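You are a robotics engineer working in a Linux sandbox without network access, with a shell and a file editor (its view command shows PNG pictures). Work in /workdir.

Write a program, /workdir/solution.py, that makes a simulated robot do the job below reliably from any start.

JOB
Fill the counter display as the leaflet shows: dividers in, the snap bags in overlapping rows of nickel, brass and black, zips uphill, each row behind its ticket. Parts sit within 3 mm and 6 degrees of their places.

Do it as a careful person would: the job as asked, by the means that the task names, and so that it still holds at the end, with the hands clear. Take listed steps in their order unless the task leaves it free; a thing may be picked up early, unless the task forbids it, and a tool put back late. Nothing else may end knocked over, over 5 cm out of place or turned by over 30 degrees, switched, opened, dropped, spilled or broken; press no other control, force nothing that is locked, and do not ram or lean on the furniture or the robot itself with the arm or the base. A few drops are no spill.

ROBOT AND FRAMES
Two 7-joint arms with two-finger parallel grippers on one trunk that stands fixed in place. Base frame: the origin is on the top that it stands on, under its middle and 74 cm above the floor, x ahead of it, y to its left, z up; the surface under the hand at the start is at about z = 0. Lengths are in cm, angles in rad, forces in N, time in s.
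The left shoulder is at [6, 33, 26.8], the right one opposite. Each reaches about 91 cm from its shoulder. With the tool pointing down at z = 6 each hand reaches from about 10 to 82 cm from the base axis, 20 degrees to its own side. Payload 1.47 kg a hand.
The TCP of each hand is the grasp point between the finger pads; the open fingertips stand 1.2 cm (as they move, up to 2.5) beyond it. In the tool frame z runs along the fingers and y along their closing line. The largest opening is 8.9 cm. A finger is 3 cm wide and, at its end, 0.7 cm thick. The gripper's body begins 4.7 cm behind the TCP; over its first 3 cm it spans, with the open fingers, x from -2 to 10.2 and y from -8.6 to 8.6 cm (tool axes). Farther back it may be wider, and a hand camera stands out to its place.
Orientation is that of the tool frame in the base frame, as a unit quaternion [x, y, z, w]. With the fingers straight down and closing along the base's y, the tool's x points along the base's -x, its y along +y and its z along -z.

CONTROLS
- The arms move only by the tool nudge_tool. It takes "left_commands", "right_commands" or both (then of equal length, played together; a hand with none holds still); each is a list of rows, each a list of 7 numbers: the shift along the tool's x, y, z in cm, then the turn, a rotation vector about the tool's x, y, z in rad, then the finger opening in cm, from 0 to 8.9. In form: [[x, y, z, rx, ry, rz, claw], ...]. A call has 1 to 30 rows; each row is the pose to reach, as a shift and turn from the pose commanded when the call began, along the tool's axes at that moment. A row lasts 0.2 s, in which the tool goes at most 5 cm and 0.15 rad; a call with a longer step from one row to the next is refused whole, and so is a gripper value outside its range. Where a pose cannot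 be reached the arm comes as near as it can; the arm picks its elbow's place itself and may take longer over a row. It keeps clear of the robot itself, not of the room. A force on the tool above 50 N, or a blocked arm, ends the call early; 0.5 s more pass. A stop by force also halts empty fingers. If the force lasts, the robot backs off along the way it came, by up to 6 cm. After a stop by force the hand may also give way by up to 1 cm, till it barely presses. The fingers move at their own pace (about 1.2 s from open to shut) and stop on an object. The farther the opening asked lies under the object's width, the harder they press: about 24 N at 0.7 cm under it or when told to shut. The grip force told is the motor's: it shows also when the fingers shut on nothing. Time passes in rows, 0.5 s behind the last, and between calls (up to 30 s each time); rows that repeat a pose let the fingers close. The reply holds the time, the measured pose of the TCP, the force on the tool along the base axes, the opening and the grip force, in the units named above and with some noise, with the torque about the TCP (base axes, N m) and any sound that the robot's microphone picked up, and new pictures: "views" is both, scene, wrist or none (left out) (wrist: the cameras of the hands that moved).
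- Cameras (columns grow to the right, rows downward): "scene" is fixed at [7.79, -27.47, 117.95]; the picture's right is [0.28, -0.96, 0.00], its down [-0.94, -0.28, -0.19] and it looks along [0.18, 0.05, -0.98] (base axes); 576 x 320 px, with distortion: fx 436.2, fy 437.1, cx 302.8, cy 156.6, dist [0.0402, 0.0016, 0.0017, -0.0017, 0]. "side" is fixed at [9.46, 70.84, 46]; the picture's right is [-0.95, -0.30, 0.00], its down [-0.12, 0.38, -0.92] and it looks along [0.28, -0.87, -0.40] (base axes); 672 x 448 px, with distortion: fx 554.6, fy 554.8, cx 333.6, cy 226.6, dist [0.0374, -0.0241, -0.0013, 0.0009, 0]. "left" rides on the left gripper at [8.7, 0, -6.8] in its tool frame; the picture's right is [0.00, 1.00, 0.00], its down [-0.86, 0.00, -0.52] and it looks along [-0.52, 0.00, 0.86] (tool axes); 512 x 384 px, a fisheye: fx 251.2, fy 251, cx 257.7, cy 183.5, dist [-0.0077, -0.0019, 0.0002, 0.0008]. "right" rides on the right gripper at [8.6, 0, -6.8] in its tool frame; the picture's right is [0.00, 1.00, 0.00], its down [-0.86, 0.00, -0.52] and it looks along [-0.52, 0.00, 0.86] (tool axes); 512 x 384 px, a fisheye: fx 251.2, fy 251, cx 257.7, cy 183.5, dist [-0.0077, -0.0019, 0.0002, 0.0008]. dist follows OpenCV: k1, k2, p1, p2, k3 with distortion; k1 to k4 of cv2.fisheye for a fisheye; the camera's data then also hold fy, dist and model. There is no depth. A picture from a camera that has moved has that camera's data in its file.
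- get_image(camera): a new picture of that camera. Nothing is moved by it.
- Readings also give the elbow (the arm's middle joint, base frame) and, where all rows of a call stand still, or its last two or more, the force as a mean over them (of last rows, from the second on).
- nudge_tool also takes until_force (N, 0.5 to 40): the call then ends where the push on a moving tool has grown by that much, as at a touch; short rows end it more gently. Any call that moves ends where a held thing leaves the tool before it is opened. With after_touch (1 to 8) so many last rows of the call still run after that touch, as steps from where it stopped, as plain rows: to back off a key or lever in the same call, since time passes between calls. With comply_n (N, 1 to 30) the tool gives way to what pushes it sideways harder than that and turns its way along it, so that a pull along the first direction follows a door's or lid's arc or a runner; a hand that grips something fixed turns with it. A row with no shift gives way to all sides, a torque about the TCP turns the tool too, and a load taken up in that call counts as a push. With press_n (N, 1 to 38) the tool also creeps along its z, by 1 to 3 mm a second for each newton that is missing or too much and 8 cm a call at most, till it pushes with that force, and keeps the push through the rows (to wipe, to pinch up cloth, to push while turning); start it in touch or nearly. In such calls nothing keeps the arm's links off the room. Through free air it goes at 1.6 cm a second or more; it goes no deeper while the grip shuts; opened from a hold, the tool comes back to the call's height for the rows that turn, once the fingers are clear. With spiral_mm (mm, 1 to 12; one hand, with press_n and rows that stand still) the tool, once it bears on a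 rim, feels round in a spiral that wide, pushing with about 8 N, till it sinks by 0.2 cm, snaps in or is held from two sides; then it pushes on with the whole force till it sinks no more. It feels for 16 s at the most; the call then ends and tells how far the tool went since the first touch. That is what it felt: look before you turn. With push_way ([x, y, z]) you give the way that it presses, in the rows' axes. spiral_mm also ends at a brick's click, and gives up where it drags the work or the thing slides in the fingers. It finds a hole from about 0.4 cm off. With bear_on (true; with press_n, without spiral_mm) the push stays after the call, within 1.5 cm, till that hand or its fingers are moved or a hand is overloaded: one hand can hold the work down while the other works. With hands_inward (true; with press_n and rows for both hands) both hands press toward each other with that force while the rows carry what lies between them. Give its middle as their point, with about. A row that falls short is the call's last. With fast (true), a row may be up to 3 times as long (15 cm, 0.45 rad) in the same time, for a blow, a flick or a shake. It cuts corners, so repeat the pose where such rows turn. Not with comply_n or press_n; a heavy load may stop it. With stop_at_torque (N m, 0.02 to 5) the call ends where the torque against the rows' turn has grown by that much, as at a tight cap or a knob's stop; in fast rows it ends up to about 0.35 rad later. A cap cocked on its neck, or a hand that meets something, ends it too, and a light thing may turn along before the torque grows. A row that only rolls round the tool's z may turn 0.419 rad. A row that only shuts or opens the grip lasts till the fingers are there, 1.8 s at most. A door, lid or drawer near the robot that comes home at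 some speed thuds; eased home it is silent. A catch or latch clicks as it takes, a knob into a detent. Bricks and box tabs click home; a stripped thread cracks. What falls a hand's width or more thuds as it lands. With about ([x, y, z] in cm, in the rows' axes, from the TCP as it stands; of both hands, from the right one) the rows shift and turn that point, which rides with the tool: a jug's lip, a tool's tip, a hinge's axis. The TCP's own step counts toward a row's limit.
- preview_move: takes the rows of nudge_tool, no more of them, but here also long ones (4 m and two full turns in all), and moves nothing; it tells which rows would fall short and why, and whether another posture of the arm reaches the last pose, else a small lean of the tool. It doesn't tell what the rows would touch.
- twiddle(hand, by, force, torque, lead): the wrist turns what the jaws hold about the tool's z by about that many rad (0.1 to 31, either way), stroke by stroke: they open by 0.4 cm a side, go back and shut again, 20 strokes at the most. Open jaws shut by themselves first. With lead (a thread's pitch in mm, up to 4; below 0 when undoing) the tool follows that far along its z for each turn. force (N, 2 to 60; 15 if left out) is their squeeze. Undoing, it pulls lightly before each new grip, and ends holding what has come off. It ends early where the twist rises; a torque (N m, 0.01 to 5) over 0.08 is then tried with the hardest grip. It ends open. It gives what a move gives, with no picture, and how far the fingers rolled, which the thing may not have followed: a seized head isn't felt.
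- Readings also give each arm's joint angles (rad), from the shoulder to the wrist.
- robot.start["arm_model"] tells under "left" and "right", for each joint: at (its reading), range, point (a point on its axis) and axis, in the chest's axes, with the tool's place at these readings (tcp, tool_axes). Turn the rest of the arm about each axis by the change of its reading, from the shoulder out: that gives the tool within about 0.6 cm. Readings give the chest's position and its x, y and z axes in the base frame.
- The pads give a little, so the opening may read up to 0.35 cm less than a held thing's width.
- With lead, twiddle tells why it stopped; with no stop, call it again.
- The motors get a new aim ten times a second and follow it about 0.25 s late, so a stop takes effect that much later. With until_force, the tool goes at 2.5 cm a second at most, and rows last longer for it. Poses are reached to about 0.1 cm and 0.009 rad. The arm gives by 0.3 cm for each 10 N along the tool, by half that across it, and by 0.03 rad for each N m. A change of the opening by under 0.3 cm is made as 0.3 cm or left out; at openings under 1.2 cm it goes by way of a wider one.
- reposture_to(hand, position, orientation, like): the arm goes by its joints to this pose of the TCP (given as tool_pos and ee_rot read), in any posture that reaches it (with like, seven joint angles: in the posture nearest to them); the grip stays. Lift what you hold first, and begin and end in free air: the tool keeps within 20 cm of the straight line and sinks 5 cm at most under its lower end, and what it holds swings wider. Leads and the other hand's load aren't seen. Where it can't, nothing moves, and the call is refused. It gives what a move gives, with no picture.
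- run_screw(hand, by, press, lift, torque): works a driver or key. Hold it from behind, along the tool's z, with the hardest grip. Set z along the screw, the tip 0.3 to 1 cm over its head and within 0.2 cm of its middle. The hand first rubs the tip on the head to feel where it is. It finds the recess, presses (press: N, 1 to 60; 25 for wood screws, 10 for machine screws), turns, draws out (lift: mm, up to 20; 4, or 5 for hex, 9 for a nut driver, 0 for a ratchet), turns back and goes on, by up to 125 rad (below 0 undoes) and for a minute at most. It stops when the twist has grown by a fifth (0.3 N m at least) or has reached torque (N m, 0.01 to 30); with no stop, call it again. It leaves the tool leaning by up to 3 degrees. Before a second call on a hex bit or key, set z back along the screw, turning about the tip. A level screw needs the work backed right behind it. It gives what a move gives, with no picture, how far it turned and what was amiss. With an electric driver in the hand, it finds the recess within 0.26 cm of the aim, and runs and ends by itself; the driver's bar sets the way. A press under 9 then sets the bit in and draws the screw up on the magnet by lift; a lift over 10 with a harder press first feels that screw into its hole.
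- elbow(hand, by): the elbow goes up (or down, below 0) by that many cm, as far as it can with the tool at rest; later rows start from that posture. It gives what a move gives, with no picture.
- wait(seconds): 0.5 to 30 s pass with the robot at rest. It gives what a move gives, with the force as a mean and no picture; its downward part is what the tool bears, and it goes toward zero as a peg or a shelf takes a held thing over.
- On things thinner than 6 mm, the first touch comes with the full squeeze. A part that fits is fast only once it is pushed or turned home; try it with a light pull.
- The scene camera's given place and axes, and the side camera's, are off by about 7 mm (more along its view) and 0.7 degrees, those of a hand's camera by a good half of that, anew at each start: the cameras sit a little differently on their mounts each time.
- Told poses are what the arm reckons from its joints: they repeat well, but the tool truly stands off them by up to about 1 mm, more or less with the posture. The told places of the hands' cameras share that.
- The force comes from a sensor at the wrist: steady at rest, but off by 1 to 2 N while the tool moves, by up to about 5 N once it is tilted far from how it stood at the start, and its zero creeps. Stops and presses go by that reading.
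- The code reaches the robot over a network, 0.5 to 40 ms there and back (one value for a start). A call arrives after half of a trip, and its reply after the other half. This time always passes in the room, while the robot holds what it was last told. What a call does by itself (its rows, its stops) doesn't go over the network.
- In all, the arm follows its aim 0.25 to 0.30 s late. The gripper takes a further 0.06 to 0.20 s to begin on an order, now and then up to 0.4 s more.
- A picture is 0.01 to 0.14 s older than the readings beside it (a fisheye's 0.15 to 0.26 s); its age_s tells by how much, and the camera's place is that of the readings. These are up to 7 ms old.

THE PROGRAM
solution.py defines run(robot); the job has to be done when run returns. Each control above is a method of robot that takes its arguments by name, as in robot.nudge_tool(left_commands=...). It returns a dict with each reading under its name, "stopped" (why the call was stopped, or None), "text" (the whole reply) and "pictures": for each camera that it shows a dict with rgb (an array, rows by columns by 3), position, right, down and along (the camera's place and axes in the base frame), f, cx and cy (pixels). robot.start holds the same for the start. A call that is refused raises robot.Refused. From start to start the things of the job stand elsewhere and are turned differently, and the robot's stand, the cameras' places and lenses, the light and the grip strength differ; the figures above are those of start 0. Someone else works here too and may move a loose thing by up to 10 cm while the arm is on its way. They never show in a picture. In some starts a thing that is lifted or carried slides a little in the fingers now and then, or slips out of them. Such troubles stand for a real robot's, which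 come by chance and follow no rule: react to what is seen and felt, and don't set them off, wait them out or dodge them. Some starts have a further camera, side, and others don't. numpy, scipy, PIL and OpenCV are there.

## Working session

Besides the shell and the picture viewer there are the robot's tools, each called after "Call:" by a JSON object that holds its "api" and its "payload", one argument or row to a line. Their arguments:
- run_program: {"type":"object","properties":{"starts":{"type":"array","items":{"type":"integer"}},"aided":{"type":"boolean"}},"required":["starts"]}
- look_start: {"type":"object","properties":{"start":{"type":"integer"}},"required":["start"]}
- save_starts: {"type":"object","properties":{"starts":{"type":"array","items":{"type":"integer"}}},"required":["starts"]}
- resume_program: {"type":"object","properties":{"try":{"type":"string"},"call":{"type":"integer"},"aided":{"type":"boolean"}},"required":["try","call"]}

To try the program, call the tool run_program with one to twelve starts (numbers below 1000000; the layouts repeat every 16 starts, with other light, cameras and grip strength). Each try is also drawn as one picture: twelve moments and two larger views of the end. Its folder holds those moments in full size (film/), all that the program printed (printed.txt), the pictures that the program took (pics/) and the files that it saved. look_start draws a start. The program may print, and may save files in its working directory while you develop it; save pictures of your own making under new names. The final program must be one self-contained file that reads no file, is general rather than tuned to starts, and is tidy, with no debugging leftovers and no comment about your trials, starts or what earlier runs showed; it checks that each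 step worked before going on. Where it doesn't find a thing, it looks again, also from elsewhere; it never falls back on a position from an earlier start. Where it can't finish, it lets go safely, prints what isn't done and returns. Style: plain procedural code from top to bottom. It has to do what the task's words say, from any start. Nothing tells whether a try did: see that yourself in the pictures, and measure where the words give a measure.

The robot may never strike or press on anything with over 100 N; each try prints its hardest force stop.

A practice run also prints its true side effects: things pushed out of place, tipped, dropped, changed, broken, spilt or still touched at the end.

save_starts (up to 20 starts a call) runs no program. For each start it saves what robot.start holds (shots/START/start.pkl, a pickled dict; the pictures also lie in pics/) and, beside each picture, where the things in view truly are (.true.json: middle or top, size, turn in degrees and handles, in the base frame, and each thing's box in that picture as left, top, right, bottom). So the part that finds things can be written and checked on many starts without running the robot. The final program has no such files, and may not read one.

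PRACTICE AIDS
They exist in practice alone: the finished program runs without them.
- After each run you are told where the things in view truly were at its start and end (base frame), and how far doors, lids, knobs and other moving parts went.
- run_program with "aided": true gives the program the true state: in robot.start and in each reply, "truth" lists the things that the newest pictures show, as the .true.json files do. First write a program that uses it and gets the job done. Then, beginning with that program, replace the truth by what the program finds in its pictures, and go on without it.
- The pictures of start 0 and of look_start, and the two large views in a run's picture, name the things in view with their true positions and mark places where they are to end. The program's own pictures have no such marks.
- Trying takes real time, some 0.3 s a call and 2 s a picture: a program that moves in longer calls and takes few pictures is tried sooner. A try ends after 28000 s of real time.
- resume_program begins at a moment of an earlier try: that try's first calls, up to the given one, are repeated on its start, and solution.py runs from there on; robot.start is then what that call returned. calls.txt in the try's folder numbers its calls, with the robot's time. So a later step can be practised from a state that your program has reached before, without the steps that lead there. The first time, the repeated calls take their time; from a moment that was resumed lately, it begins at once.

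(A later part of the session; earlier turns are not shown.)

```bash
cd /workdir && cat dev/p1_geom.py dev/p2_arm.py
```

```text
"""Fill the counter display: dividers, three tiers of snap bags from the back, then the tickets.

Lengths are in cm and angles in rad. A pose is a pair (position, rotation matrix).
The display's frame has x to the right, y uphill and z up, seen from its ticket side.
"""
import cv2
import numpy as np
from scipy import ndimage
from scipy.optimize import least_squares
from scipy.spatial import ConvexHull
from scipy.spatial.transform import Rotation

HANDS = ('left', 'right')
FINISHES = ('nickel', 'brass', 'black')
X, Y, Z = np.eye(3)
TABLE = np.zeros(3), np.eye(3)

# The display.
LANE_X = {'nickel': -8.26, 'brass': 0.0, 'black': 8.26}
SLOT_X = 4.136
SLOPE = np.arctan(0.409)
RAMP_Y = (-9.36, -3.53, 2.30, 11.05)
STRIP_Y = (-4.02, 1.83, 10.40)
FLOOR_Z, WALL_Z = 0.4, 2.8
POCKET_Y, POCKET_Z = -10.61, 1.56


# ---------------------------------------------------------------- geometry

def turn(axis, angle):
    x, y, z = axis
    k, angle = np.array([[0, -z, y], [z, 0, -x], [-y, x, 0]]), np.asarray(angle)[..., None, None]
    return np.eye(3) + np.sin(angle) * k + (1 - np.cos(angle)) * k @ k


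def rotvec(rot):
    return Rotation.from_matrix(rot).as_rotvec()


def rotmat(vector):
    angle = np.linalg.norm(vector)
    return turn(vector / angle, angle) if angle > 1e-12 else np.eye(3)


def wrap(angle, period=2 * np.pi):
    return (angle + period / 2) % period - period / 2


def flat_pose(x, y, yaw, z=0.0):
    return np.array([x, y, z], float), turn(Z, yaw)


def yaw_of(rot):
    return np.arctan2(rot[1, 0], rot[0, 0])


def apply(pose, points):
    return np.asarray(points, float) @ pose[1].T + pose[0]


def chain(first, second):
    return apply(first, second[0]), first[1] @ second[1]


def invert(pose):
    return -pose[0] @ pose[1], pose[1].T


def shifted(pose, shift):
    return pose[0] + shift, pose[1]


def turned(pose, angle):
    return pose[0], pose[1] @ turn(Z, angle)


def apart(a, b):
    return np.hypot(a[0] - b[0], a[1] - b[1])


def tool_down(heading, pitch=0.0):
    """Fingers down, the camera looking toward heading; pitch swings the fingers that way too."""
    return turn(Z, heading) @ turn(Y, -pitch) @ np.diag([-1.0, 1.0, -1.0])


def corners(xs, ys, zs):
    return np.array([[x, y, z] for x in xs for y in ys for z in zs], float)


def solid(points):
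    """The planes of the convex hull of the points."""
    return np.unique(ConvexHull(points).equations.round(6), axis=0)


def placed(pose, planes):
    normals = planes[:, :3] @ pose[1].T
    return np.c_[normals, planes[:, 3] - normals @ pose[0]]


def distances(points, solids):
    """How far a cloud of points, or each of several clouds, keeps from each solid."""
    return [(points @ s[:, :3].T + s[:, 3]).max(-1).min(-1) for s in solids]


def clearance(points, solids):
    return min(distances(np.atleast_2d(points), solids), default=99.0)


def hidden(eye, points, solids):
    """Which points have one of the solids between them and the eye."""
    way = eye - points
    reach = np.linalg.norm(way, axis=-1)
    way = way / reach[..., None]
    out = np.zeros(points.shape[:-1], bool)
    for s in solids:
        rate = way @ s[:, :3].T
        rate = np.where(np.abs(rate) < 1e-9, 1e-9, rate)
        t = -(points @ s[:, :3].T + s[:, 3]) / rate
        enter = np.maximum(np.where(rate < 0, t, -1e9).max(-1), 0)
        leave = np.minimum(np.where(rate > 0, t, 1e9).min(-1), reach)
        out |= leave > enter + 0.06
    return out


# ---------------------------------------------------------------- arms

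CARRY_FLOOR = 7.5
HIGH = 33.0
WALL_X = 71.0
RING = turn(Z, np.arange(16) * np.pi / 8) @ X
# Posture families: the joint that is held, its value, a seed for the wrist's bend, and a cost.
FAMILIES = ((2, 0.0, 1.2, 0.0), (4, 2.5, -0.7, 0.5), (4, -2.5, -0.7, 0.5), (2, 0.7, 1.2, 0.7), (2, -0.7, 1.2, 0.7),
            (4, 2.0, -0.9, 1.0), (4, -2.0, -0.9, 1.0), (4, 2.85, -0.5, 0.6), (4, -2.85, -0.5, 0.6))


class Setback(Exception):
    """A step didn't work out."""


def read_arm(start, hand):
    model = start['arm_model'][hand]
    chest = np.array(start['chest position'], float), np.array(start['chest axes'], float).T
    axes = np.array(model['axis']) @ chest[1].T
    tool = apply(chest, model['tcp']), Rotation.from_matrix(chest[1] @ np.array(model['tool_axes']).T).as_matrix()
    points = apply(chest, model['point'])
    base = points[0] * [1, 1, 0]
    return {'zero': np.array(model['at']), 'range': np.array(model['range']), 'points': points, 'tool': tool,
            'axes': axes / np.linalg.norm(axes, axis=1)[:, None], 'base': base,
            'parked': solid(base + np.r_[9 * RING + 22 * Z, 10 * RING + 65 * Z])}


def forward(arm, joints):
    """The tool's pose, and a point and the axis of each joint, for one posture or a row of postures."""
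    rot, shift = np.eye(3), np.zeros(3)
    points, axes = np.zeros((2, *joints.shape, 3))
    for i in range(7):
        points[..., i, :], axes[..., i, :] = rot @ arm['points'][i] + shift, rot @ arm['axes'][i]
        rot = rot @ turn(arm['axes'][i], joints[..., i] - arm['zero'][i])
        shift = points[..., i, :] - rot @ arm['points'][i]
    return (rot @ arm['tool'][0] + shift, rot @ arm['tool'][1]), points, axes


def inverse(arm, pose, seed, held_joint):
    """Joints that reach the pose from the seed with one joint held, or None."""
    joints = np.array(seed, float)
    free = [i for i in range(7) if i != held_joint]
    for _ in range(30):
        (p, rot), points, axes = forward(arm, joints)
        miss = np.r_[(pose[0] - p) / 30, rotvec(pose[1] @ rot.T)]
        if np.abs(miss).max() < 3e-4:
            joints[[0, 2, 4, 6]] = wrap(joints[[0, 2, 4, 6]])
            return joints
        jac = np.r_[np.cross(axes, p - points).T / 30, axes.T][:, free]
        step = np.linalg.solve(jac.T @ jac + 1e-4 * np.eye(6), jac.T @ miss)
        joints[free] += step * min(1, 0.4 / np.abs(step).max())
    return None


def family_seed(arm, pose, family):
    joint, value, bend, _ = family
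    wrist = pose[0] - 22 * pose[1][:, 2] - arm['base']
    seed = np.array([0, -0.6 + np.hypot(*wrist[:2]) / 45, 0, 3.4 - np.hypot(*wrist[:2]) / 32, 0, bend, 0])
    seed[joint] = value
    now = forward(arm, seed)[0][0] - arm['base']
    seed[0] = wrap(np.arctan2(wrist[1], wrist[0]) - np.arctan2(now[1], now[0])) * np.sign(arm['axes'][0][2])
    rest = forward(arm, seed)[0][1].T @ pose[1]
    seed[6] = np.arctan2(rest[1, 0] - rest[0, 1], rest[0, 0] + rest[1, 1])
    seed[6] *= np.sign(arm['axes'][6] @ arm['tool'][1][:, 2])
    return seed


def strain(arm, joints):
    """How near a posture is to a joint's end or to a singular pose; inf where it is unusable."""
    if joints is None:
        return np.inf
    margin = np.minimum(joints - arm['range'][:, 0], arm['range'][:, 1] - joints)
    if margin.min() < 0.04 or joints[3] < 0.6 or joints[1] < -1.35 or abs(joints[0]) > 2.3:
        return np.inf
    return (3 * np.exp(-margin / 0.07).sum() + 4 * np.exp(-(joints[5] / 0.27) ** 2)
            + 3 * np.exp(-(joints[3] - 0.6) / 0.15) + 2 * max(0, -joints[1] - 0.9))


def fingertip(gap):
    """How far the fingertips stand beyond the TCP at this opening."""
    return np.sqrt(5.5 ** 2 - (gap / 2 - 0.894) ** 2) - 3.0


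def hand_points(gap):
    """Points on the outside of the fingers, knuckles, body, camera and wrist, in the tool's frame."""
    g, tip = gap / 2, fingertip(gap)
    rings = [(1.5, g + 0.75, tip), (1.7, g + 1.6, tip - 3.7), (1.3, g + 4.1, tip - 6.1),
             (2.2, 5.6, -4.7), (3.0, 5.8, -9), (3.2, 3.2, -15), (3.5, 3.5, -21), (4.5, 4.5, -27)]
    points = [corners((-a, 0, a), (-b, b), (z,)) for a, b, z in rings]
    camera = [corners((x,), (-1.9, 1.9), (z,)) for x, z in ((7.3, -7.5), (10.2, -5.9), (10.2, -9))]
    wrist = [corners((-4.5, 4.5), (0,), (-15, -21, -27)), corners((0,), (-4.5, 4.5), (-15, -21))]
    return np.vstack(points + camera + wrist)


def stand_solids(st):
    """The arms' columns, with the distance that the robot keeps from them, the camera post and the back wall."""
    columns = [solid(st['arms'][h]['base'] + np.r_[7.9 * RING - Z, 7.9 * RING + 33 * Z]) for h in HANDS]
    return columns + [solid(np.r_[6 * RING - Z, 6 * RING + 6 * Z]), solid(corners((-11, 9.5), (-4, 4), (7, 13.5))),
                      solid(np.r_[3.5 * RING, 3.5 * RING + [-14, 0, 65]]),
                      solid(corners((WALL_X, WALL_X + 60), (-200, 200), (0, 200)))]


def tall_solids(st):
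    return st['stand'] + st['tall']


def margins(st, hand, joints, points):
    """For each posture: the hand's height, and how far it and the elbow keep from the upper arms and tall things."""
    (place, rot), pivots, axes = forward(st['arms'][hand], joints)
    cloud = points @ rot.transpose(0, 2, 1) + place[:, None]
    upper = pivots[:, None, 1] + np.clip((cloud - pivots[:, None, 1]) @ axes[:, 2, :, None], 0, 30) * axes[:, None, 2]
    elbow = pivots[:, None, 3] + 7 * np.r_[np.eye(3), -np.eye(3)]
    return np.stack([cloud[..., 2].min(1), np.linalg.norm(cloud - upper, axis=2).min(1) - 8,
                     *distances(np.concatenate([cloud, elbow], 1), [st['arms'][other(hand)]['parked'], *tall_solids(st)])], 1)


def postures(st, hand, poses, gap):
    """Postures that take the hand through the poses with local moves, as (cost, joints at the first)."""
    arm, points = st['arms'][hand], hand_points(gap)
    if any(clearance(apply(pose, points), tall_solids(st)) < 0 or apart(pose[0] - 24 * pose[1][:, 2], arm['base']) > 73
           for pose in poses):
        return []
    found = []
    for family in FAMILIES:
        if len(found) >= 2 and family[3] > min(f[0] for f in found):
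            continue
        path = [inverse(arm, poses[0], family_seed(arm, poses[0], family), family[0])]
        for pose in poses[1:]:
            path.append(None if path[-1] is None else inverse(arm, pose, path[-1], family[0]))
        cost = max(strain(arm, joints) for joints in path)
        if cost < np.inf and np.ptp(path, axis=0).max() < 1.3:
            room = margins(st, hand, np.array(path), points)[:, 1:].min()
            if room >= 0:
                found.append((cost + family[3] + 2 * np.exp(-room / 0.7), path[0]))
    return sorted(found, key=lambda f: f[0])


def other(hand):
    return HANDS[1 - HANDS.index(hand)]


def joints_now(st, hand):
    return np.array(st['now'][hand + '_joint angles'])


def pose_now(st, hand):
    now = st['now']
    return np.array(now[hand + '_tool_pos'], float), Rotation.from_quat(now[hand + '_ee_rot']).as_matrix()


def gap_now(st, hand):
    return st['now'][hand + '_finger_gap']


def effort(a, b):
    return 0.15 * np.abs(a - b).max(-1) + 0.06 * np.abs(a - b).sum(-1)


def settle(st, hand, reply, aim):
    """Take note of a move's outcome. Returns whether the hand got to its aim; raises Setback if it lost its load."""
    st['now'] = reply
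    arrived = not reply['stopped'] and np.linalg.norm(aim[0] - pose_now(st, hand)[0]) < 0.6
    st['aim'][hand] = aim if arrived else pose_now(st, hand)
    if st['load'] and ('left the tool' in (reply['stopped'] or '') or gap_now(st, hand) < st['load']['least gap']):
        name, st['load'], st['dropped'] = st['load']['name'], None, flat_pose(*st['aim'][hand][0][:2], 0)
        raise Setback(f'the {name} slipped out of the fingers')
    return arrived


def rows_to(st, hand, pose, step):
    """The first call's rows on the straight way to the pose, and whether they get there."""
    shift, rot = chain(invert(st['aim'][hand]), pose)
    move = np.r_[shift, rotvec(rot)]
    count = int(np.ceil(max(1, np.linalg.norm(shift) / step, np.linalg.norm(move[3:]) / min(0.12, step * 0.15))))
    return [[*map(float, move * k / count), st['gap'][hand]] for k in range(1, min(count, 30) + 1)], count <= 30


def slide(st, hand, pose, step=3.0, **guard):
    """Move the tool straight to the pose. Returns whether it got there without a stop."""
    while True:
        rows, last = rows_to(st, hand, pose, step)
        aim = chain(st['aim'][hand], (np.array(rows[-1][:3]), rotmat(np.array(rows[-1][3:6]))))
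        arrived = settle(st, hand, st['robot'].nudge_tool(**{hand + '_commands': rows}, **guard), aim)
        if last or not arrived:
            return arrived


def can_slide(st, hand, pose):
    rows = rows_to(st, hand, pose, 1.5)[0]
    return 'fall short' not in st['robot'].preview_move(**{hand + '_commands': rows})['text']


def set_gap(st, hand, gap):
    """Open or shut the fingers. Returns the opening that they reach."""
    if gap != st['gap'][hand]:
        st['gap'][hand] = float(gap)
        st['now'] = st['robot'].nudge_tool(**{hand + '_commands': [[0, 0, 0, 0, 0, 0, float(gap)]]})
    return gap_now(st, hand)


def route(st, hand, goal, points):
    """Postures that lead clear of everything from where the arm is to the goal, or None."""
    start, limits = joints_now(st, hand), st['arms'][hand]['range']
    ends = margins(st, hand, np.array([start, goal]), points).min(0)
    floor = CARRY_FLOOR if st['surveyed'] else HIGH - 5
    least = np.minimum(ends - 0.2, [floor] + [2.0] * (len(ends) - 1))

    def clear(a, b):
        return (margins(st, hand, np.linspace(a, b, 4 + int(9 * np.abs(a - b).max())), points) > least).all()

    if clear(start, goal):
        return [goal]
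    stops = []
    for near, far in ((start, goal), (goal, start)):
        detours = st['dice'].normal(size=(70, 7)) * [0.3, 0.3, 0.3, 0.3, 0.3, 0.3, 0.4] - [0, 0, 0, 0.3, 0, 0, 0]
        share, size = st['dice'].uniform([[0], [0.3]], [[0.6], [1.5]], (70, 2, 1)).transpose(1, 0, 2)
        tries = np.clip(near + (far - near) * share ** 2 / 0.6 + detours * size, limits[:, 0] + 0.1, limits[:, 1] - 0.1)
        stops.append([near] + [q for q in tries if strain(st['arms'][hand], q) < 5 and clear(near, q)])
    pairs = sorted(((a, b) for a in stops[0] for b in stops[1]),
                   key=lambda p: effort(start, p[0]) + effort(*p) + effort(p[1], goal)
                   + 0.25 * ((p[0] is not start) + (p[1] is not goal)))
    for a, b in pairs[1:500]:
        if clear(a, b):
            return [q for q in (a, b) if q is not start and q is not goal] + [goal]
    return None


def swing(st, hand, joints, pose=None, splits=3):
    """Go by the joints to a posture, in shorter pieces where the robot won't take it whole. Returns whether it did."""
    robot, here = st['robot'], joints_now(st, hand)
    pose = pose or forward(st['arms'][hand], joints)[0]
    try:
        reply = robot.reposture_to(hand=hand, position=pose[0].tolist(), like=joints.tolist(),
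                                   orientation=Rotation.from_matrix(pose[1]).as_quat().tolist())
    except robot.Refused:
        if np.abs(joints - here).max() < 0.5 or not splits:
            return np.abs(joints - here).max() < 1.2 and can_slide(st, hand, pose) and slide(st, hand, pose)
        return swing(st, hand, (here + joints) / 2, None, splits - 1) and swing(st, hand, joints, pose, splits - 1)
    arrived = settle(st, hand, reply, pose)
    if reply['stopped']:
        place = st['aim'][hand][0]
        st['tall'].append(solid(np.r_[place + 6 * RING + 3 * Z, place * [1, 1, 0] + 6 * RING]))
        rise(st, hand, place[2] + 8)
    return arrived


def travel(st, hand, pose, options):
    """Take the hand through free air to the pose, in the best of the given postures. Returns whether it got there."""
    take_over(st, hand)
    points = np.vstack([hand_points(gap_now(st, hand)), st['load']['points'] if st['load'] else np.zeros((0, 3))])
    options = sorted(options, key=lambda o: o[0] + effort(o[1], joints_now(st, hand)))
    for _, goal in (options[:3] * 2)[:4]:
        path = route(st, hand, goal, points)
        note('  route', path and len(path), goal) if not path or len(path) > 1 else 0  #dbg
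        if path and all(swing(st, hand, joints, pose if joints is goal else None) for joints in path):
            return True
    return False


def rise(st, hand, height, step=3.0):
    here = st['aim'][hand]
    if here[0][2] < height - 0.2:
        slide(st, hand, shifted(here, (height - here[0][2]) * Z), step)


def park(st, hand):
    """Swing an arm out to its own side, above everything on the table."""
    base = st['arms'][hand]['base']
    side = np.sign(base[1])
    rise(st, hand, 12)
    tries = [(base + [10, 44 * side, HIGH], tool_down(side * heading)) for heading in (0, -1.5, 3, -3)]
    options = [(o[0] + effort(o[1], joints_now(st, hand)), pose, o) for pose in tries
               for o in postures(st, hand, [pose], 8.9)[:1]]
    return any(travel(st, hand, pose, [o]) for _, pose, o in sorted(options, key=lambda o: o[0]))


def take_over(st, hand):
    """Only one arm works at a time; the other is parked."""
    if st['working'] != hand:
        st['working'] = other(hand)
        if not park(st, other(hand)):
            raise Setback(f"the {other(hand)} arm can't get out of the way")
        st['working'] = hand
```

```bash
cd /workdir && cat dev/p3_cam.py dev/p4_see.py
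```

```text
# ---------------------------------------------------------------- cameras

def make_view(picture):
    axes = Rotation.from_matrix(np.stack([picture['right'], picture['down'], picture['along']], 1)).as_matrix()
    camera = np.array(picture['position'], float), axes
    return {'rgb': np.ascontiguousarray(picture['rgb']), 'told': camera, 'camera': camera, 'hand': None,
            'focal': np.array([picture['f'], picture.get('fy', picture['f'])]),
            'centre': np.array([picture['cx'], picture['cy']]), 'fisheye': picture.get('model') == 'fisheye',
            'dist': np.r_[picture.get('dist', []), np.zeros(5)]}


def remount(view, mount):
    """Apply a hand camera's mounting error (shift and turn in its own axes) to a view."""
    view['camera'] = chain(view['told'], (mount[:3], rotmat(mount[3:])))
    return view


def snap(st, hand):
    """A picture from a hand's camera, once the arm has come to rest."""
    settle(st, hand, st['robot'].wait(seconds=0.5), st['aim'][hand])
    view, tool = make_view(st['robot'].get_image(camera=hand)['pictures'][hand]), pose_now(st, hand)
    view.update(hand=hand, gap=gap_now(st, hand), tool=tool, told=chain(tool, st['lens'][hand]))
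    st['view'] = remount(view, st['mount'][hand])
    return view


def project(view, points):
    q = (points - view['camera'][0]) @ view['camera'][1]
    k = view['dist']
    if view['fisheye']:
        r = np.hypot(q[..., 0], q[..., 1]) + 1e-12
        angle = np.arctan2(r, q[..., 2])
        a2 = angle * angle
        xy = q[..., :2] * (angle * (1 + a2 * (k[0] + a2 * (k[1] + a2 * (k[2] + a2 * k[3])))) / r)[..., None]
    else:
        a, b = (np.clip(q[..., i] / np.maximum(q[..., 2], 1e-3), -1.2, 1.2) for i in (0, 1))
        r2 = a * a + b * b
        s = 1 + r2 * (k[0] + r2 * (k[1] + r2 * k[4]))
        xy = np.stack([a * s + 2 * k[2] * a * b + k[3] * (r2 + 2 * a * a),
                       b * s + k[2] * (r2 + 2 * b * b) + 2 * k[3] * a * b], -1)
    return view['centre'] + view['focal'] * xy


def sample(image, pixels, fill=0):
    pixels = np.asarray(pixels, np.float32)
    flat = pixels.reshape(-1, pixels.shape[-2], 2)
    out = cv2.remap(image, flat[..., 0], flat[..., 1], cv2.INTER_LINEAR, borderValue=fill)
    return out.reshape(pixels.shape[:-1] + image.shape[2:])


def open_pixels(view):
    """1 where the picture shows the room, 0 outside the lens's circle and where the hand itself is."""
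    if 'open' not in view:
        height, width = view['rgb'].shape[:2]
        mask = np.zeros((height, width), np.uint8)
        mask[2:-2, 2:-2] = 1
        if view['hand']:
            rows, cols = np.mgrid[:height, :width]
            mask[np.hypot(cols - width / 2, rows - height / 2) > 0.485 * width] = 0
            g, tip = view['gap'] / 2, fingertip(view['gap'])
            parts = [corners((-2, 0, 2.4), np.linspace(-6, 6, 7), (-4.4, -7))]
            for side in (-1, 1):
                parts.append(corners((-1.8, 1.9), (side * (g - 0.15), side * (g + 1.05)), (tip + 0.15, tip - 6)))
                parts.append(np.r_[corners((-1.8, 2.1), (side * (g - 0.6), side * (g + 1.8)), (tip - 3.7, tip - 7)),
                                   corners((-1.5, 1.8), (side * (g + 5),), (tip - 5.6, tip - 8))])
            for part in parts:
                outline = project(view, apply(view['tool'], part)).astype(np.float32)
                cv2.fillConvexPoly(mask, cv2.convexHull(outline).round().astype(np.int32), 0)
        view['open'] = mask.astype(np.float32)
    return view['open']


def look_pose(st, hand, target, distance, heading, pitch):
    """The tool's pose that puts the target a little above the picture's middle, clear of the fingers."""
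    rot = tool_down(heading, pitch)
    eye, axes = st['lens'][hand]
    return np.asarray(target, float) - rot @ (eye + distance * axes @ [0, -0.12, 1]), rot


def look(st, hand, target, distance, headings=None, pitch=-0.45):
    """Picture the target from the easiest of the headings. Returns the view, or None."""
    headings = np.arange(8) * np.pi / 4 if headings is None else headings
    gap, here = gap_now(st, hand), joints_now(st, hand)
    for lean in (pitch, pitch + 0.35, pitch + 0.7):
        options = []
        for heading in headings:
            pose = look_pose(st, hand, target, distance, heading, lean)
            pose[0][2] = max(pose[0][2], CARRY_FLOOR + 2.5 if st['surveyed'] else HIGH)
            found = postures(st, hand, [pose], gap)
            if found:
                options.append((min(o[0] + effort(o[1], here) for o in found), pose, found))
        for _, pose, found in sorted(options, key=lambda o: o[0])[:3]:
            if travel(st, hand, pose, found):
                return snap(st, hand)
    return None


# ---------------------------------------------------------------- finding things in pictures

# Layers of a picture: four measures, then colour classes that run from 0 to 1.
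LIGHT, HAZE, TINT, GLARE, BLUE, YELLOW, GREY, WOOD, WHITE, DARK = range(10)


def ramp(values, low, high):
    return np.clip((values - low) / (high - low), 0, 1)


def layers(view):
    """The picture's colours, judged against the table's wood so that light and colour cast drop out."""
    if 'layers' not in view:
        rgb = cv2.GaussianBlur(view['rgb'].astype(np.float32), (0, 0), 0.6)
        tint = np.log((rgb[..., 2] + 6) / (rgb[..., 0] + 6))
        lit = (open_pixels(view) > 0) & (rgb.sum(2) > 120) & (rgb.max(2) < 250)
        counts, bins = np.histogram(tint[lit], 70, (-1.0, -0.3))
        likely = ndimage.gaussian_filter1d(counts + 1.0, 3) * np.exp(-((bins[1:] + 0.6) / 0.2) ** 2)
        tint -= bins[np.argmax(likely)]
        table = rgb[lit & (np.abs(tint) < 0.06)]
        wood = np.median(table, axis=0) if len(table) > 200 else np.array([155.0, 124.0, 84.0])
        haze = rgb[..., 2] / wood[2] - rgb[..., 0] / wood[0]
        grey = ramp(tint, 0.15, 0.35) * ramp(tint, 0.85, 0.7)
        yellow = ndimage.grey_closing(ramp(haze, -0.02, -0.12) * ramp(tint, -0.05, -0.25), 5)
        glare = cv2.GaussianBlur((view['rgb'][..., 0] / wood[0]) ** 2.2, (0, 0), 0.6)
        light = 0.7 * np.sqrt(rgb.sum(2) / wood.sum())
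        dark = ndimage.grey_closing(ramp(light, 0.58, 0.3) * ramp(tint, -0.2, -0.06), 5)
        view['layers'] = np.array([light, 0.5 * haze, 0.4 * tint, 0.3 * glare, ramp(tint, 0.8, 0.95), yellow, grey,
                                   ramp(np.abs(tint), 0.3, 0.17), ramp(haze, 0.1, 0.5) * grey, dark], np.float32)
    return view['layers']


def values_at(view, layer, points):
    """A layer's values at points of the room; nan where the picture doesn't show them."""
    pixels = project(view, points)
    return np.where(sample(open_pixels(view), pixels) > 0.99, sample(layers(view)[layer], pixels), np.nan)


def pattern(*groups):
    """A template from groups of (points, layer, weight of the whole group)."""
    return (np.vstack([g[0] for g in groups]), np.concatenate([[g[1]] * len(g[0]) for g in groups]),
            np.concatenate([[g[2] / len(g[0])] * len(g[0]) for g in groups]))


def outline(half_x, half_y, z, step):
    xs, ys = (np.linspace(-h, h, int(2 * h / step) + 2) for h in (half_x, half_y))
    return np.r_[corners(xs, (-half_y, half_y), (z,)), corners((-half_x, half_x), ys[1:-1], (z,))]


def search(views, template, frame, reach, cell, yaws, blockers=(), count=1, spacing=3.0):
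    """The best places and turns of a template in a frame's plane, within reach of its origin, as (score, pose)."""
    points, kinds, weights = template
    pad = int(np.hypot(points[:, 0], points[:, 1]).max() / cell) + 2
    xs, ys = (cell * np.arange(-int(r / cell) - pad, int(r / cell) + pad + 1) for r in np.broadcast_to(reach, 2))
    coarse = apply(frame, np.stack(np.broadcast_arrays(xs[::4, None], ys[None, ::4], 2.0), -1))
    clear = [cv2.resize((~hidden(v['camera'][0], coarse, blockers)).astype(np.float32), (len(ys), len(xs)))
             for v in views]
    maps = {}
    for z in np.unique(points[:, 2]):
        grid = apply(frame, np.stack(np.broadcast_arrays(xs[:, None], ys[None, :], z), -1))
        totals, shares = dict.fromkeys(kinds[points[:, 2] == z], 0.0), 0.003
        for view, free in zip(views, clear):
            pixels = project(view, grid).astype(np.float32)
            nearness = (30 / np.linalg.norm(grid - view['camera'][0], axis=-1)) ** 3
            share = (sample(open_pixels(view), pixels) * free * nearness).astype(np.float32)
            shares = shares + share
            for kind in totals:
                totals[kind] = totals[kind] + share * sample(layers(view)[kind], pixels)
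        maps.update({(z, kind): total / shares for kind, total in totals.items()})
    rows, cols = len(xs) - 2 * pad, len(ys) - 2 * pad
    best, best_yaw = np.full((rows, cols), -9.0, np.float32), np.zeros((rows, cols))
    for yaw in yaws:
        score = np.zeros((rows, cols), np.float32)
        steps = (points @ turn(Z, yaw).T / cell).round().astype(int) + pad
        for (i, j, _), z, kind, weight in zip(steps, points[:, 2], kinds, weights):
            score += np.float32(weight) * maps[z, kind][i:i + rows, j:j + cols]
        best_yaw[score > best] = yaw
        best = np.maximum(best, score)
    found = []
    for _ in range(count):
        i, j = np.unravel_index(np.argmax(best), best.shape)
        found.append((float(best[i, j]), chain(frame, flat_pose(xs[pad + i], ys[pad + j], best_yaw[i, j]))))
        best[np.hypot(np.arange(rows)[:, None] - i, np.arange(cols) - j) * cell < spacing] = -9
    return found


def degrees(low, high, step):
    return np.radians(np.arange(low, high + step / 2, step))


def edge(a, b, across, layer, pieces, band=0.0, seen_from=(0, 0, 0)):
    """A straight edge that is brighter toward across or, with band, a dark (below 0: bright) stripe that half wide."""
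    ends = np.linspace(a, b, pieces + 1)
    return np.array([[*ends[i], *ends[i + 1], *across, *seen_from, layer, band] for i in range(pieces)], float)


def measure(view, pose, edges, reach, blockers):
    """Where a picture shows the edges: their middles, the pixels found, the pixel normals and the contrasts."""
    middle, eye = (edges[:, :3] + edges[:, 3:6]) / 2, view['camera'][0]
    facing = (((apply(invert(pose), eye) - middle) * edges[:, 9:12]).sum(1) > 1.3) | ~edges[:, 9:12].any(1)
    points = apply(pose, np.linspace(edges[:, :3], edges[:, 3:6], 7, axis=1))
    line = project(view, points)
    seen = (sample(open_pixels(view), line) > 0.99) & ~hidden(eye, points, blockers)
    along = line[:, -1] - line[:, 0]
    length = np.linalg.norm(along, axis=1)
    normal = along[:, ::-1] * [-1, 1] / (length[:, None] + 1e-9)
    scale = ((project(view, apply(pose, middle + 0.1 * edges[:, 6:9])) - line[:, 3]) * normal).sum(1) / 0.1
    use = facing & seen[:, 1:-1].all(1) & (length > 0.8) & (np.abs(scale) > 2.5)
    if not use.any():
        return np.zeros((0, 3)), np.zeros((0, 2)), np.zeros((0, 2)), np.zeros(0)
    line, normal = line[use], (normal * np.sign(scale)[:, None])[use]
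    used, layer = np.unique(edges[use, 12].astype(int), return_inverse=True)
    band, index = edges[use, 13], np.arange(use.sum())
    half, steps = np.maximum(np.abs(scale[use] * band), 0.9), np.arange(-reach, reach + 0.01, 0.25)
    image = np.dstack(layers(view)[used])

    def rise_at(offset, sign):
        ends = []
        for side in (1, -1):
            spots = line[:, :, None] + (steps + offset[:, None] + side)[:, None, :, None] * normal[:, None, None]
            spots = spots.astype(np.float32).reshape(len(index), -1, 2)
            values = cv2.remap(image, spots[..., 0], spots[..., 1], cv2.INTER_CUBIC, borderMode=cv2.BORDER_REPLICATE)
            ends.append(values.reshape(len(index), 7, len(steps), -1).mean(1))
        return sign[:, None] * (ends[0] - ends[1])[index, :, layer]

    stripe = (rise_at(half, np.sign(band)) + rise_at(-half, -np.sign(band))) / 2
    response = np.where(band[:, None] == 0, rise_at(0 * half, np.ones(len(index))), stripe)
    top = np.argmax(response, 1)
    k = np.clip(top, 1, len(steps) - 2)
    before, peak, after = (response[index, k + d] for d in (-1, 0, 1))
    offset = steps[k] + 0.25 * np.clip((before - after) / (2 * (before - 2 * peak + after) - 1e-9), -1, 1)
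    return middle[use], line[:, 3] + offset[:, None] * normal, normal, np.where(top == k, peak, 0)


def fit(views, first, edges, reaches, slack, blockers=(), own=()):
    """Fit a thing's edges to pictures; slack is how far each of its six coordinates is likely to be off.

    Returns the pose, the share of the edges in sight that agree with it, and their number."""
    values, slack, pose = np.zeros(6), np.array(slack, float), first

    def misses(values):
        pose = chain(first, (values[:3], rotmat(values[3:])))
        return pose, np.concatenate([((project(view, apply(pose, middle)) - pixel) * normal).sum(1)
                                     for view, (middle, pixel, normal, _) in zip(views, found)])

    def cost(values):
        miss = misses(values)[1][strong] / width
        return np.r_[np.sign(miss) * np.sqrt(np.log1p(miss ** 2)) * max(width / 0.3, 1), values / slack]

    for reach in reaches:
        found = [measure(view, pose, edges, reach, [*blockers, *(placed(pose, s) for s in own)]) for view in views]
        strong, width = np.concatenate([f[3] for f in found]) > 0.025, reach / 5
        if strong.sum() < 3:
            return pose, 0.0, 0
        values = least_squares(cost, values, x_scale=slack, max_nfev=10).x
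        pose, miss = misses(values)
    agree = strong & (np.abs(miss) < 1)
    return pose, agree.mean(), int(agree.sum())


# ---------------------------------------------------------------- the display and the leaflets

def ramp_z(tier, y):
    return FLOOR_Z + (y - RAMP_Y[tier]) * np.tan(SLOPE)


def display_edges():
    rows = []
    for side in (-1, 1):
        x = side * SLOT_X
        for tier, (near, far, pieces) in enumerate([(-7, -3.9, 3), (-1.2, 1.9, 3), (4.6, 10.2, 5)]):
            rows.append(edge([x, near, ramp_z(tier, near)], [x, far, ramp_z(tier, far)], X, LIGHT, pieces, 0.205))
        rows.append(edge([side * 12.56, -9, 3.32], [side * 12.56, 8, 3.32], -side * X, HAZE, 10, 0, -side * X))
    for x in LANE_X.values():
        for tier, y in enumerate(STRIP_Y):
            z = ramp_z(tier, y)
            rows.append(edge([x - 3.3, y, z], [x + 3.3, y, z], [0, -0.93, -0.37], LIGHT, 4))
        mouth = np.array([x, POCKET_Y, POCKET_Z])
        rows.append(edge(mouth - 2.6 * X, mouth + 2.6 * X, Y, LIGHT, 4, 0.24))
        rows.append(edge(mouth + [-3.2, -0.68, 0], mouth + [3.2, -0.68, 0], Y, HAZE, 4, 0, 5 * Y))
        for end in (-X, X):
            rows.append(edge(mouth + 3.11 * end - 0.12 * Y, mouth + 3.11 * end + 0.12 * Y, end, LIGHT, 1))
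            rows.append(edge(mouth + 3.57 * end - 0.5 * Y, mouth + 3.57 * end + 0.5 * Y, -end, LIGHT, 1, 0, end / 3))
    rows.append(edge([-12, 11.38, 4.51], [12, 11.38, 4.51], -Y, HAZE, 12, 0, -Y))
    rows.append(edge([-12, -11.35, 0], [12, -11.35, 0], Z, HAZE, 12, 0, -Y))
    return np.vstack(rows)


def display_solids():
    boxes = [((-12.45, 12.45), (-11.3, 11.3), (0, 0.35)), ((-12.45, 12.45), (11.1, 11.3), (0, 4.45)),
             ((-12.45, 12.45), (-9.5, -9.3), (0, 2.6)), ((-12.45, -12.25), (-9.5, 11.3), (0, 3.25)),
             ((12.25, 12.45), (-9.5, 11.3), (0, 3.25))]
    ramps = [[[x, y, z] for x in (-12.2, 12.2) for y in RAMP_Y[k:k + 2] for z in (0, ramp_z(k, y) - 0.05)]
             for k in range(3)]
    return [solid(corners(*box)) for box in boxes] + [solid(np.array(points)) for points in ramps]


DISPLAY_EDGES, DISPLAY_SOLIDS = display_edges(), display_solids()
DISPLAY_PATTERN = pattern((outline(11.7, 10.4, 3.0, 2.0), BLUE, 1), (outline(13.6, 12.4, 3.0, 2.0), BLUE, -1))
LEAFLET = solid(np.array([[x, y, z] for x in (-22.5, 22.5) for y, z in ((-10.7, 0), (4.5, 27.5), (10, 0))]))
LEAFLET_PATTERN = pattern(
    (corners(np.linspace(-20, 20, 15), (-8.8,), (0.5,)), WOOD, -0.4),
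    (np.array([[x, -9.4 + 0.553 * z, z] for x in (-20, -10, 0, 10, 20) for z in (4, 9, 16, 24)]), WOOD, -0.6),
    (corners(np.linspace(-20, 20, 15), (-10.8,), (0.5,)), WOOD, 0.6),
    (np.array([[x, -9.4 + 0.553 * z, z] for x in (-22.2, 22.2) for z in (0.5, 4, 9)]), WOOD, 0.4))
FLAT = (1, 1, 0.1, 0.003, 0.003, 0.1)
FREE = (1, 1, 0.5, 0.02, 0.02, 0.1)


def fit_display(st, view, guess, reaches, slack=FLAT, blockers=()):
    """The display's pose and how well it agrees with the picture."""
    contents = [placed(spot, part['solid']) for part, spot in st['done']]
    pose, share, count = fit([view], guess, DISPLAY_EDGES, reaches, slack, [*st['stand'], *blockers],
                             DISPLAY_SOLIDS + contents)
    return pose, share if count >= 12 else 0.0


def spot_display(st, view, centre, blockers=()):
    """Search a picture for the display, as it last stood or turned any way. Returns its pose, or None."""
    found = search([view], DISPLAY_PATTERN, flat_pose(*centre[:2], 0), 16, 0.3, degrees(0, 178, 2), (), 3, 1.5)
    reach = np.clip(250 / np.linalg.norm(view['camera'][0] - centre), 6, 12)
    rounds = [[turned(rough, k * np.pi / 2) for k in range(4)] for score, rough in found if score > 0.3]
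    for roughs in rounds + [[st['display']]] * bool(st['display']):
        fits = [fit_display(st, view, rough, (reach, reach, 4, 2), FREE, blockers) for rough in roughs]
        pose, share = max(fits, key=lambda f: f[1])
        if share > 0.7:
            return pose
    return None


def level(pose):
    return flat_pose(*pose[0][:2], yaw_of(pose[1]))


def calibrate(st, hand, sightings):
    """Work out a hand camera's mounting error from the display's poses in several pictures."""
    seen = [(view['told'], chain(invert(view['camera']), pose)) for view, pose in sightings]

    def misses(values):
        mount, display = (values[:3], rotmat(values[3:6])), invert(flat_pose(*values[6:]))
        gaps = [chain(display, chain(chain(told, mount), local)) for told, local in seen]
        return np.concatenate([values[:3] / 0.3, values[3:6] / 0.006, values[9:] / 0.05]
                              + [np.r_[shift / 0.06, rotvec(rot) / 0.003] for shift, rot in gaps])

    last = sightings[-1][1]
    values = least_squares(misses, np.r_[np.zeros(6), last[0][:2], yaw_of(last[1]), 0], loss='soft_l1', f_scale=3).x
    st['mount'][hand], st['display'] = values[:6], flat_pose(*values[6:9])


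# ---------------------------------------------------------------- the parts

COLOUR = {'nickel': GREY, 'brass': YELLOW, 'black': GREY}
PILE_INSIDE = np.r_[outline(1.9, 2.5, 1.0, 0.8), outline(0.9, 1.3, 1.0, 1.2)]
PILE_AROUND = outline(2.9, 3.5, 1.0, 0.8)
PILE_RIM = {colour: pattern(*[(outline(2.3 + d, 2.93 + d, 0.9, 0.3), colour, -0.5 * np.sign(d))
                              for d in (-0.3, -0.12, 0.12, 0.3)]) for colour in (GREY, YELLOW)}
FLAP_INSIDE = np.r_[corners(np.linspace(-2, 2, 11), (4.8,), (0.9,)), corners((-2.2, 2.2), np.r_[3.5:4.8:5j], (0.9,))]
FLAP_AROUND = np.r_[corners(np.linspace(-2, 2, 11), (5.6,), (0.9,)), corners((-2.95, 2.95), np.r_[3.5:4.8:5j], (0.9,))]
DIVIDER_TOP = np.r_[corners(np.r_[-9.6:-2.6:8j, 2.6:9.6:8j], (0,), (3.2,)), corners(np.r_[-1.2:1.2:4j], (0,), (5.0,))]
DIVIDER_ENDS = np.vstack([edge([10 * end, -0.08, 3.2], [10 * end, 0.08, 3.2], -end * X, GLARE, 1) for end in (-1, 1)])
TICKET_FACE = corners(np.linspace(-2.6, 2.6, 7), (0,), (2.4, 3.1, 3.8))
TICKET_AROUND = np.r_[corners(np.linspace(-2.6, 2.6, 5), (-1.2, 1.2), (3.1,)), corners((-3.7, 3.7), (0,), (2.4, 3.1, 3.8))]


def top_edges(stretches, band):
    """The top of an upright plate as a stripe seen from above, from its stretches as (from, to, height)."""
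    return np.vstack([edge([a, 0, z], [b, 0, z], Y, LIGHT, round((b - a) / 1.1), band) for a, b, z in stretches])


def grip_on(heading, pitch, tip, reach=2.35):
    """The tool's pose in a part's frame, from the lowest point of the fingertips."""
    rot = tool_down(heading, pitch)
    return np.array(tip, float) + 1.5 * abs(np.sin(pitch)) * Z - reach * rot[:, 2], rot


def lying(rim, colour, middle, span, pinches):
    """A plate that lies on its face, in a frame with y toward its top edge and z out of that face."""
    starts = np.c_[rim, np.zeros(len(rim))]
    ways = np.roll(starts, -1, 0) - starts
    edges = np.vstack([edge(start + 0.05 * way, start + 0.95 * way, np.cross(Z, way) / length, colour, round(length / 1.1))
                       for start, way, length in zip(starts, ways, np.linalg.norm(ways, axis=1))])
    border, inward = (edges[:, :3] + edges[:, 3:6]) / 2, edges[:, 6:9]
    return {'pattern': pattern((border + 0.7 * inward, colour, 1), (border - 0.7 * inward, colour, -1)), 'edges': edges,
            'yaws': degrees(0, 356, 4), 'upright': (-middle * Y, turn(X, -np.pi / 2)), 'span': span, 'pinches': pinches}


def divider():
    top = np.vstack([top_edges([(-9.7, -2.6, 3.2), (-1.3, 1.3, 5.0), (2.6, 9.7, 3.2)], -0.15)]
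                    + 5 * [edge([10 * end, -0.08, 3.2], [10 * end, 0.08, 3.2], -end * X, LIGHT, 1) for end in (-1, 1)])
    sides = [edge([3 * end, 0.15 * side, 3.2], [9.7 * end, 0.15 * side, 3.2], -side * Y, GLARE, 10)
             for end in (-1, 1) for side in (-1, 1)]
    beside = np.r_[DIVIDER_TOP + 0.9 * Y, DIVIDER_TOP - 0.9 * Y]
    within, beyond = (corners((-b, -a, a, b), (0,), (3.2,)) for a, b in ((9.4, 9.8), (10.3, 10.8)))
    rim = [(-10, -1.45), (10, -1.45), (10, 1.45), (2.3, 1.45), (1.6, 3.25), (-1.6, 3.25), (-2.3, 1.45), (-10, 1.45)]
    pinches = [(abs(x) / 8, grip_on(heading, 0, (x, 0, -0.6), fingertip(2.8)))
               for x in (-8, -5.5, 5.5, 8) for heading in (0, np.pi)]
    return {'name': 'divider', 'kind': 'divider', 'finish': None, 'fallen': lying(rim, WHITE, 1.8, 2.8, pinches),
            'pattern': pattern((DIVIDER_TOP, WHITE, 0.8), (beside, WHITE, -1.2), (within, WHITE, 0.5), (beyond, WHITE, -0.5)),
            'yaws': degrees(0, 178, 2), 'look': (21, -0.45, (0.35, -0.35)),
            'edges': top, 'top edges': top, 'held edges': np.vstack(sides + 7 * [DIVIDER_ENDS]), 'seen from above': X + Y,
            'grips': [(4 * abs(pitch), grip_on(heading, pitch, (0.7 * np.cos(heading), 0, 2.95)))
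                      for heading in (0, np.pi) for pitch in (0, -0.2, 0.2, -0.4)],
            'open': 2.0, 'shut': 0.0, 'widths': (0.245, 0.42), 'release': 1.4, 'camera floor': 6.2, 'lead': 0, 'aside': 0,
            'way in': ((-0.2, 5.3), (-0.2, 4.5), (-0.2, 2.9), (0.08, 2.9), (0.03, -0.15)), 'allowed': 0.7, 'top': 5.0,
            'tries': ((0, 0), (0.15, 0), (-0.15, 0), (0, 0.1), (0, -0.1), (0.3, 0), (-0.3, 0)),
            'points': corners(np.linspace(-10, 10, 7), (0,), (0.4, 3.2)),
            'solid': solid(np.r_[corners((-10, 10), (-0.35, 0.35), (0.4, 3.3)),
                                 corners((-1.7, 1.7), (-0.35, 0.35), (5.1,))])}


def ticket(finish):
    """Each finish has a layer in which it stands out from the wood, as brighter (1) or darker (-1)."""
    colour, layer, sign = {'nickel': (GREY, TINT, 1), 'brass': (YELLOW, HAZE, -1), 'black': (DARK, LIGHT, -1)}[finish]
    rim = [edge([3.03 * end, 0, 1.8], [3.03 * end, 0, 3.9], -sign * end * X, layer, 3) for end in (-1, 1)]
    rim.append(edge([-2.8, 0, 4.13], [2.8, 0, 4.13], -sign * Z, layer, 5))
    held = []
    for end in (-X, X):
        held += [edge(3 * end + 0.7 * Z, 3 * end + 3.7 * Z, Y, layer, 3, -0.1 * sign, end),
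                 edge(3 * end + [0, -0.05, 0.4], 3 * end + [0, 0.05, 0.4], -sign * end, layer, 1, 0, 4 * end),
                 edge(0.2 * end + 4 * Z, 2.8 * end + 4 * Z, Y, layer, 4, -0.1 * sign),
                 edge(3 * end + [0, -0.05, 4], 3 * end + [0, 0.05, 4], -sign * end, layer, 1, 0, -4 * end)]
    pinches = [(side + 1, grip_on(side * np.pi / 2, 0, (0, -1.1, -0.6), fingertip(6.0))) for side in (-1, 1)]
    return {'name': finish + ' ticket', 'kind': 'ticket', 'finish': finish,
            'fallen': lying([(-3, -1.83), (3, -1.83), (3, 1.83), (-3, 1.83)], colour, 2.2, 6.0, pinches),
            'pattern': pattern((TICKET_FACE, colour, 1), (TICKET_AROUND, colour, -1.2)),
            'yaws': degrees(0, 175, 5), 'look': (20, 0.25, (1.25, 1.57, 1.9)),
            'edges': np.vstack(rim), 'held edges': np.vstack(held), 'seen from above': 0 * Y,
            'top edges': top_edges([(-2.7, 2.7, 4.0)], 0.1 if finish == 'black' else -0.1),
            'grips': [(3 * abs(pitch), grip_on(heading, pitch, (2.4 * np.cos(heading) * -pitch, 0, 2.1)))
                      for heading in (0, np.pi) for pitch in (0, -0.25, 0.25, -0.5, 0.5, -0.7)],
            'open': 2.0, 'shut': 0.0, 'widths': (0.12, 0.255), 'release': 1.3, 'camera floor': 5.6, 'lead': 0, 'aside': -1.6,
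            'way in': ((-1.6, 4.0), (0, 1.8), (0, -0.1)), 'allowed': 0.55, 'top': 4.0, 'tries': ((0, 0), (0.2, 0), (-0.2, 0)),
            'points': corners((-3, 0, 3), (0,), (0.4, 4.0)),
            'solid': solid(corners((-3.3, 3.3), (-0.4, 0.4), (0.4, 4.1)))}


def bag(finish, tier=0):
    """Beside the dividers' tabs, the fingers must lean toward the bag's foot for the knuckles to stay clear."""
    colour = COLOUR[finish]
    leans = (0.19, 0.36, 0.52) if tier else (0.19, 0.36, 0.52, 0.75, 0)
    pinches = [(abs(y) + 2 * abs(skew), grip_on(side * np.pi / 2 + skew, 0, (0, y, -0.7), fingertip(4.8)))
               for side in (1, -1) for y in (0, -1.3, 1.3) for skew in (0, -0.3, 0.3)]
    return {'name': finish + ' bag', 'kind': 'bag', 'finish': finish,
            'fallen': {'pattern': pattern((PILE_INSIDE - Z, colour, 1), (PILE_AROUND - Z, colour, -1)),
                       'yaws': degrees(0, 170, 10), 'span': 4.8, 'pinches': pinches},
            'pattern': pattern((PILE_INSIDE, colour, 1), (PILE_AROUND, colour, -1)),
            'yaws': degrees(0, 170, 10), 'look': (18, -0.45, (0.8, 1.57, 2.35)),
            'grips': [(12 * (lean - 0.19) ** 2, grip_on(side * np.pi / 2, -side * lean, (0, 0, 0.25), 2.3))
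                      for side in (1, -1) for lean in leans],
            'open': 6.8, 'shut': 4.15, 'widths': (4.35, 5.4), 'release': 5.4, 'camera floor': 6.2, 'lead': 1.0, 'aside': 0,
            'seen from above': X, 'points': corners((-2.6, 2.6), (-3.3, 1, 5.5), (0, 1.8)),
            'solid': solid(corners((-2.6, 2.6), (-3.3, 3.6), (-0.1, 1.8)))}


def shine(views, pose, inside, around, percentile):
    """How bright a part is against what lies around it."""
    ratios = []
    for view in views:
        part, rest = (values_at(view, LIGHT, apply(pose, points)) for points in (inside, around))
        if np.isfinite(part).mean() > 0.6 and np.isfinite(rest).mean() > 0.3:
            ratios.append((np.nanpercentile(part, percentile) / np.nanmedian(rest)) ** 2)
    return np.median(ratios) if ratios else np.nan


def wrong_finish(part, views, pose):
    """Nickel and black share a tint; they differ in brightness."""
    if part['finish'] not in ('nickel', 'black'):
        return False
    if part['kind'] == 'bag':
        bright = shine(views, pose, PILE_INSIDE, outline(3.1, 3.7, 1.0, 0.8), 70) / 0.68
    else:
        bright = shine(views, pose, TICKET_FACE, TICKET_AROUND, 50) / 0.42
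    return bright < 1 if part['finish'] == 'nickel' else bright > 1


def flap(view, pose):
    """How clearly the clear film of a zip flap stands out beyond the pile's +y end."""
    steps = values_at(view, HAZE, apply(pose, FLAP_INSIDE)) - values_at(view, HAZE, apply(pose, FLAP_AROUND))
    return np.nanmedian(steps) if np.isfinite(steps).sum() > 7 else np.nan


def headline(views, pose):
    """How much ink a lying ticket has where its big word belongs."""
    band = apply(pose, corners(np.linspace(-2.3, 2.3, 40), np.linspace(0.6, 1.25, 5), (0,)))
    inks = [values_at(view, LIGHT, band) for view in views]
    return sum(np.nanstd(ink) for ink in inks if np.isfinite(ink).mean() > 0.5)


def fit_pile(view, part, rough, reach, swing_degrees):
    """A pile's exact pose near a rough one, as (score, pose)."""
    yaws = degrees(-swing_degrees, swing_degrees, 1.0)
    return search([view], PILE_RIM[COLOUR[part['finish']]], rough, reach, 0.05, yaws)[0]
```

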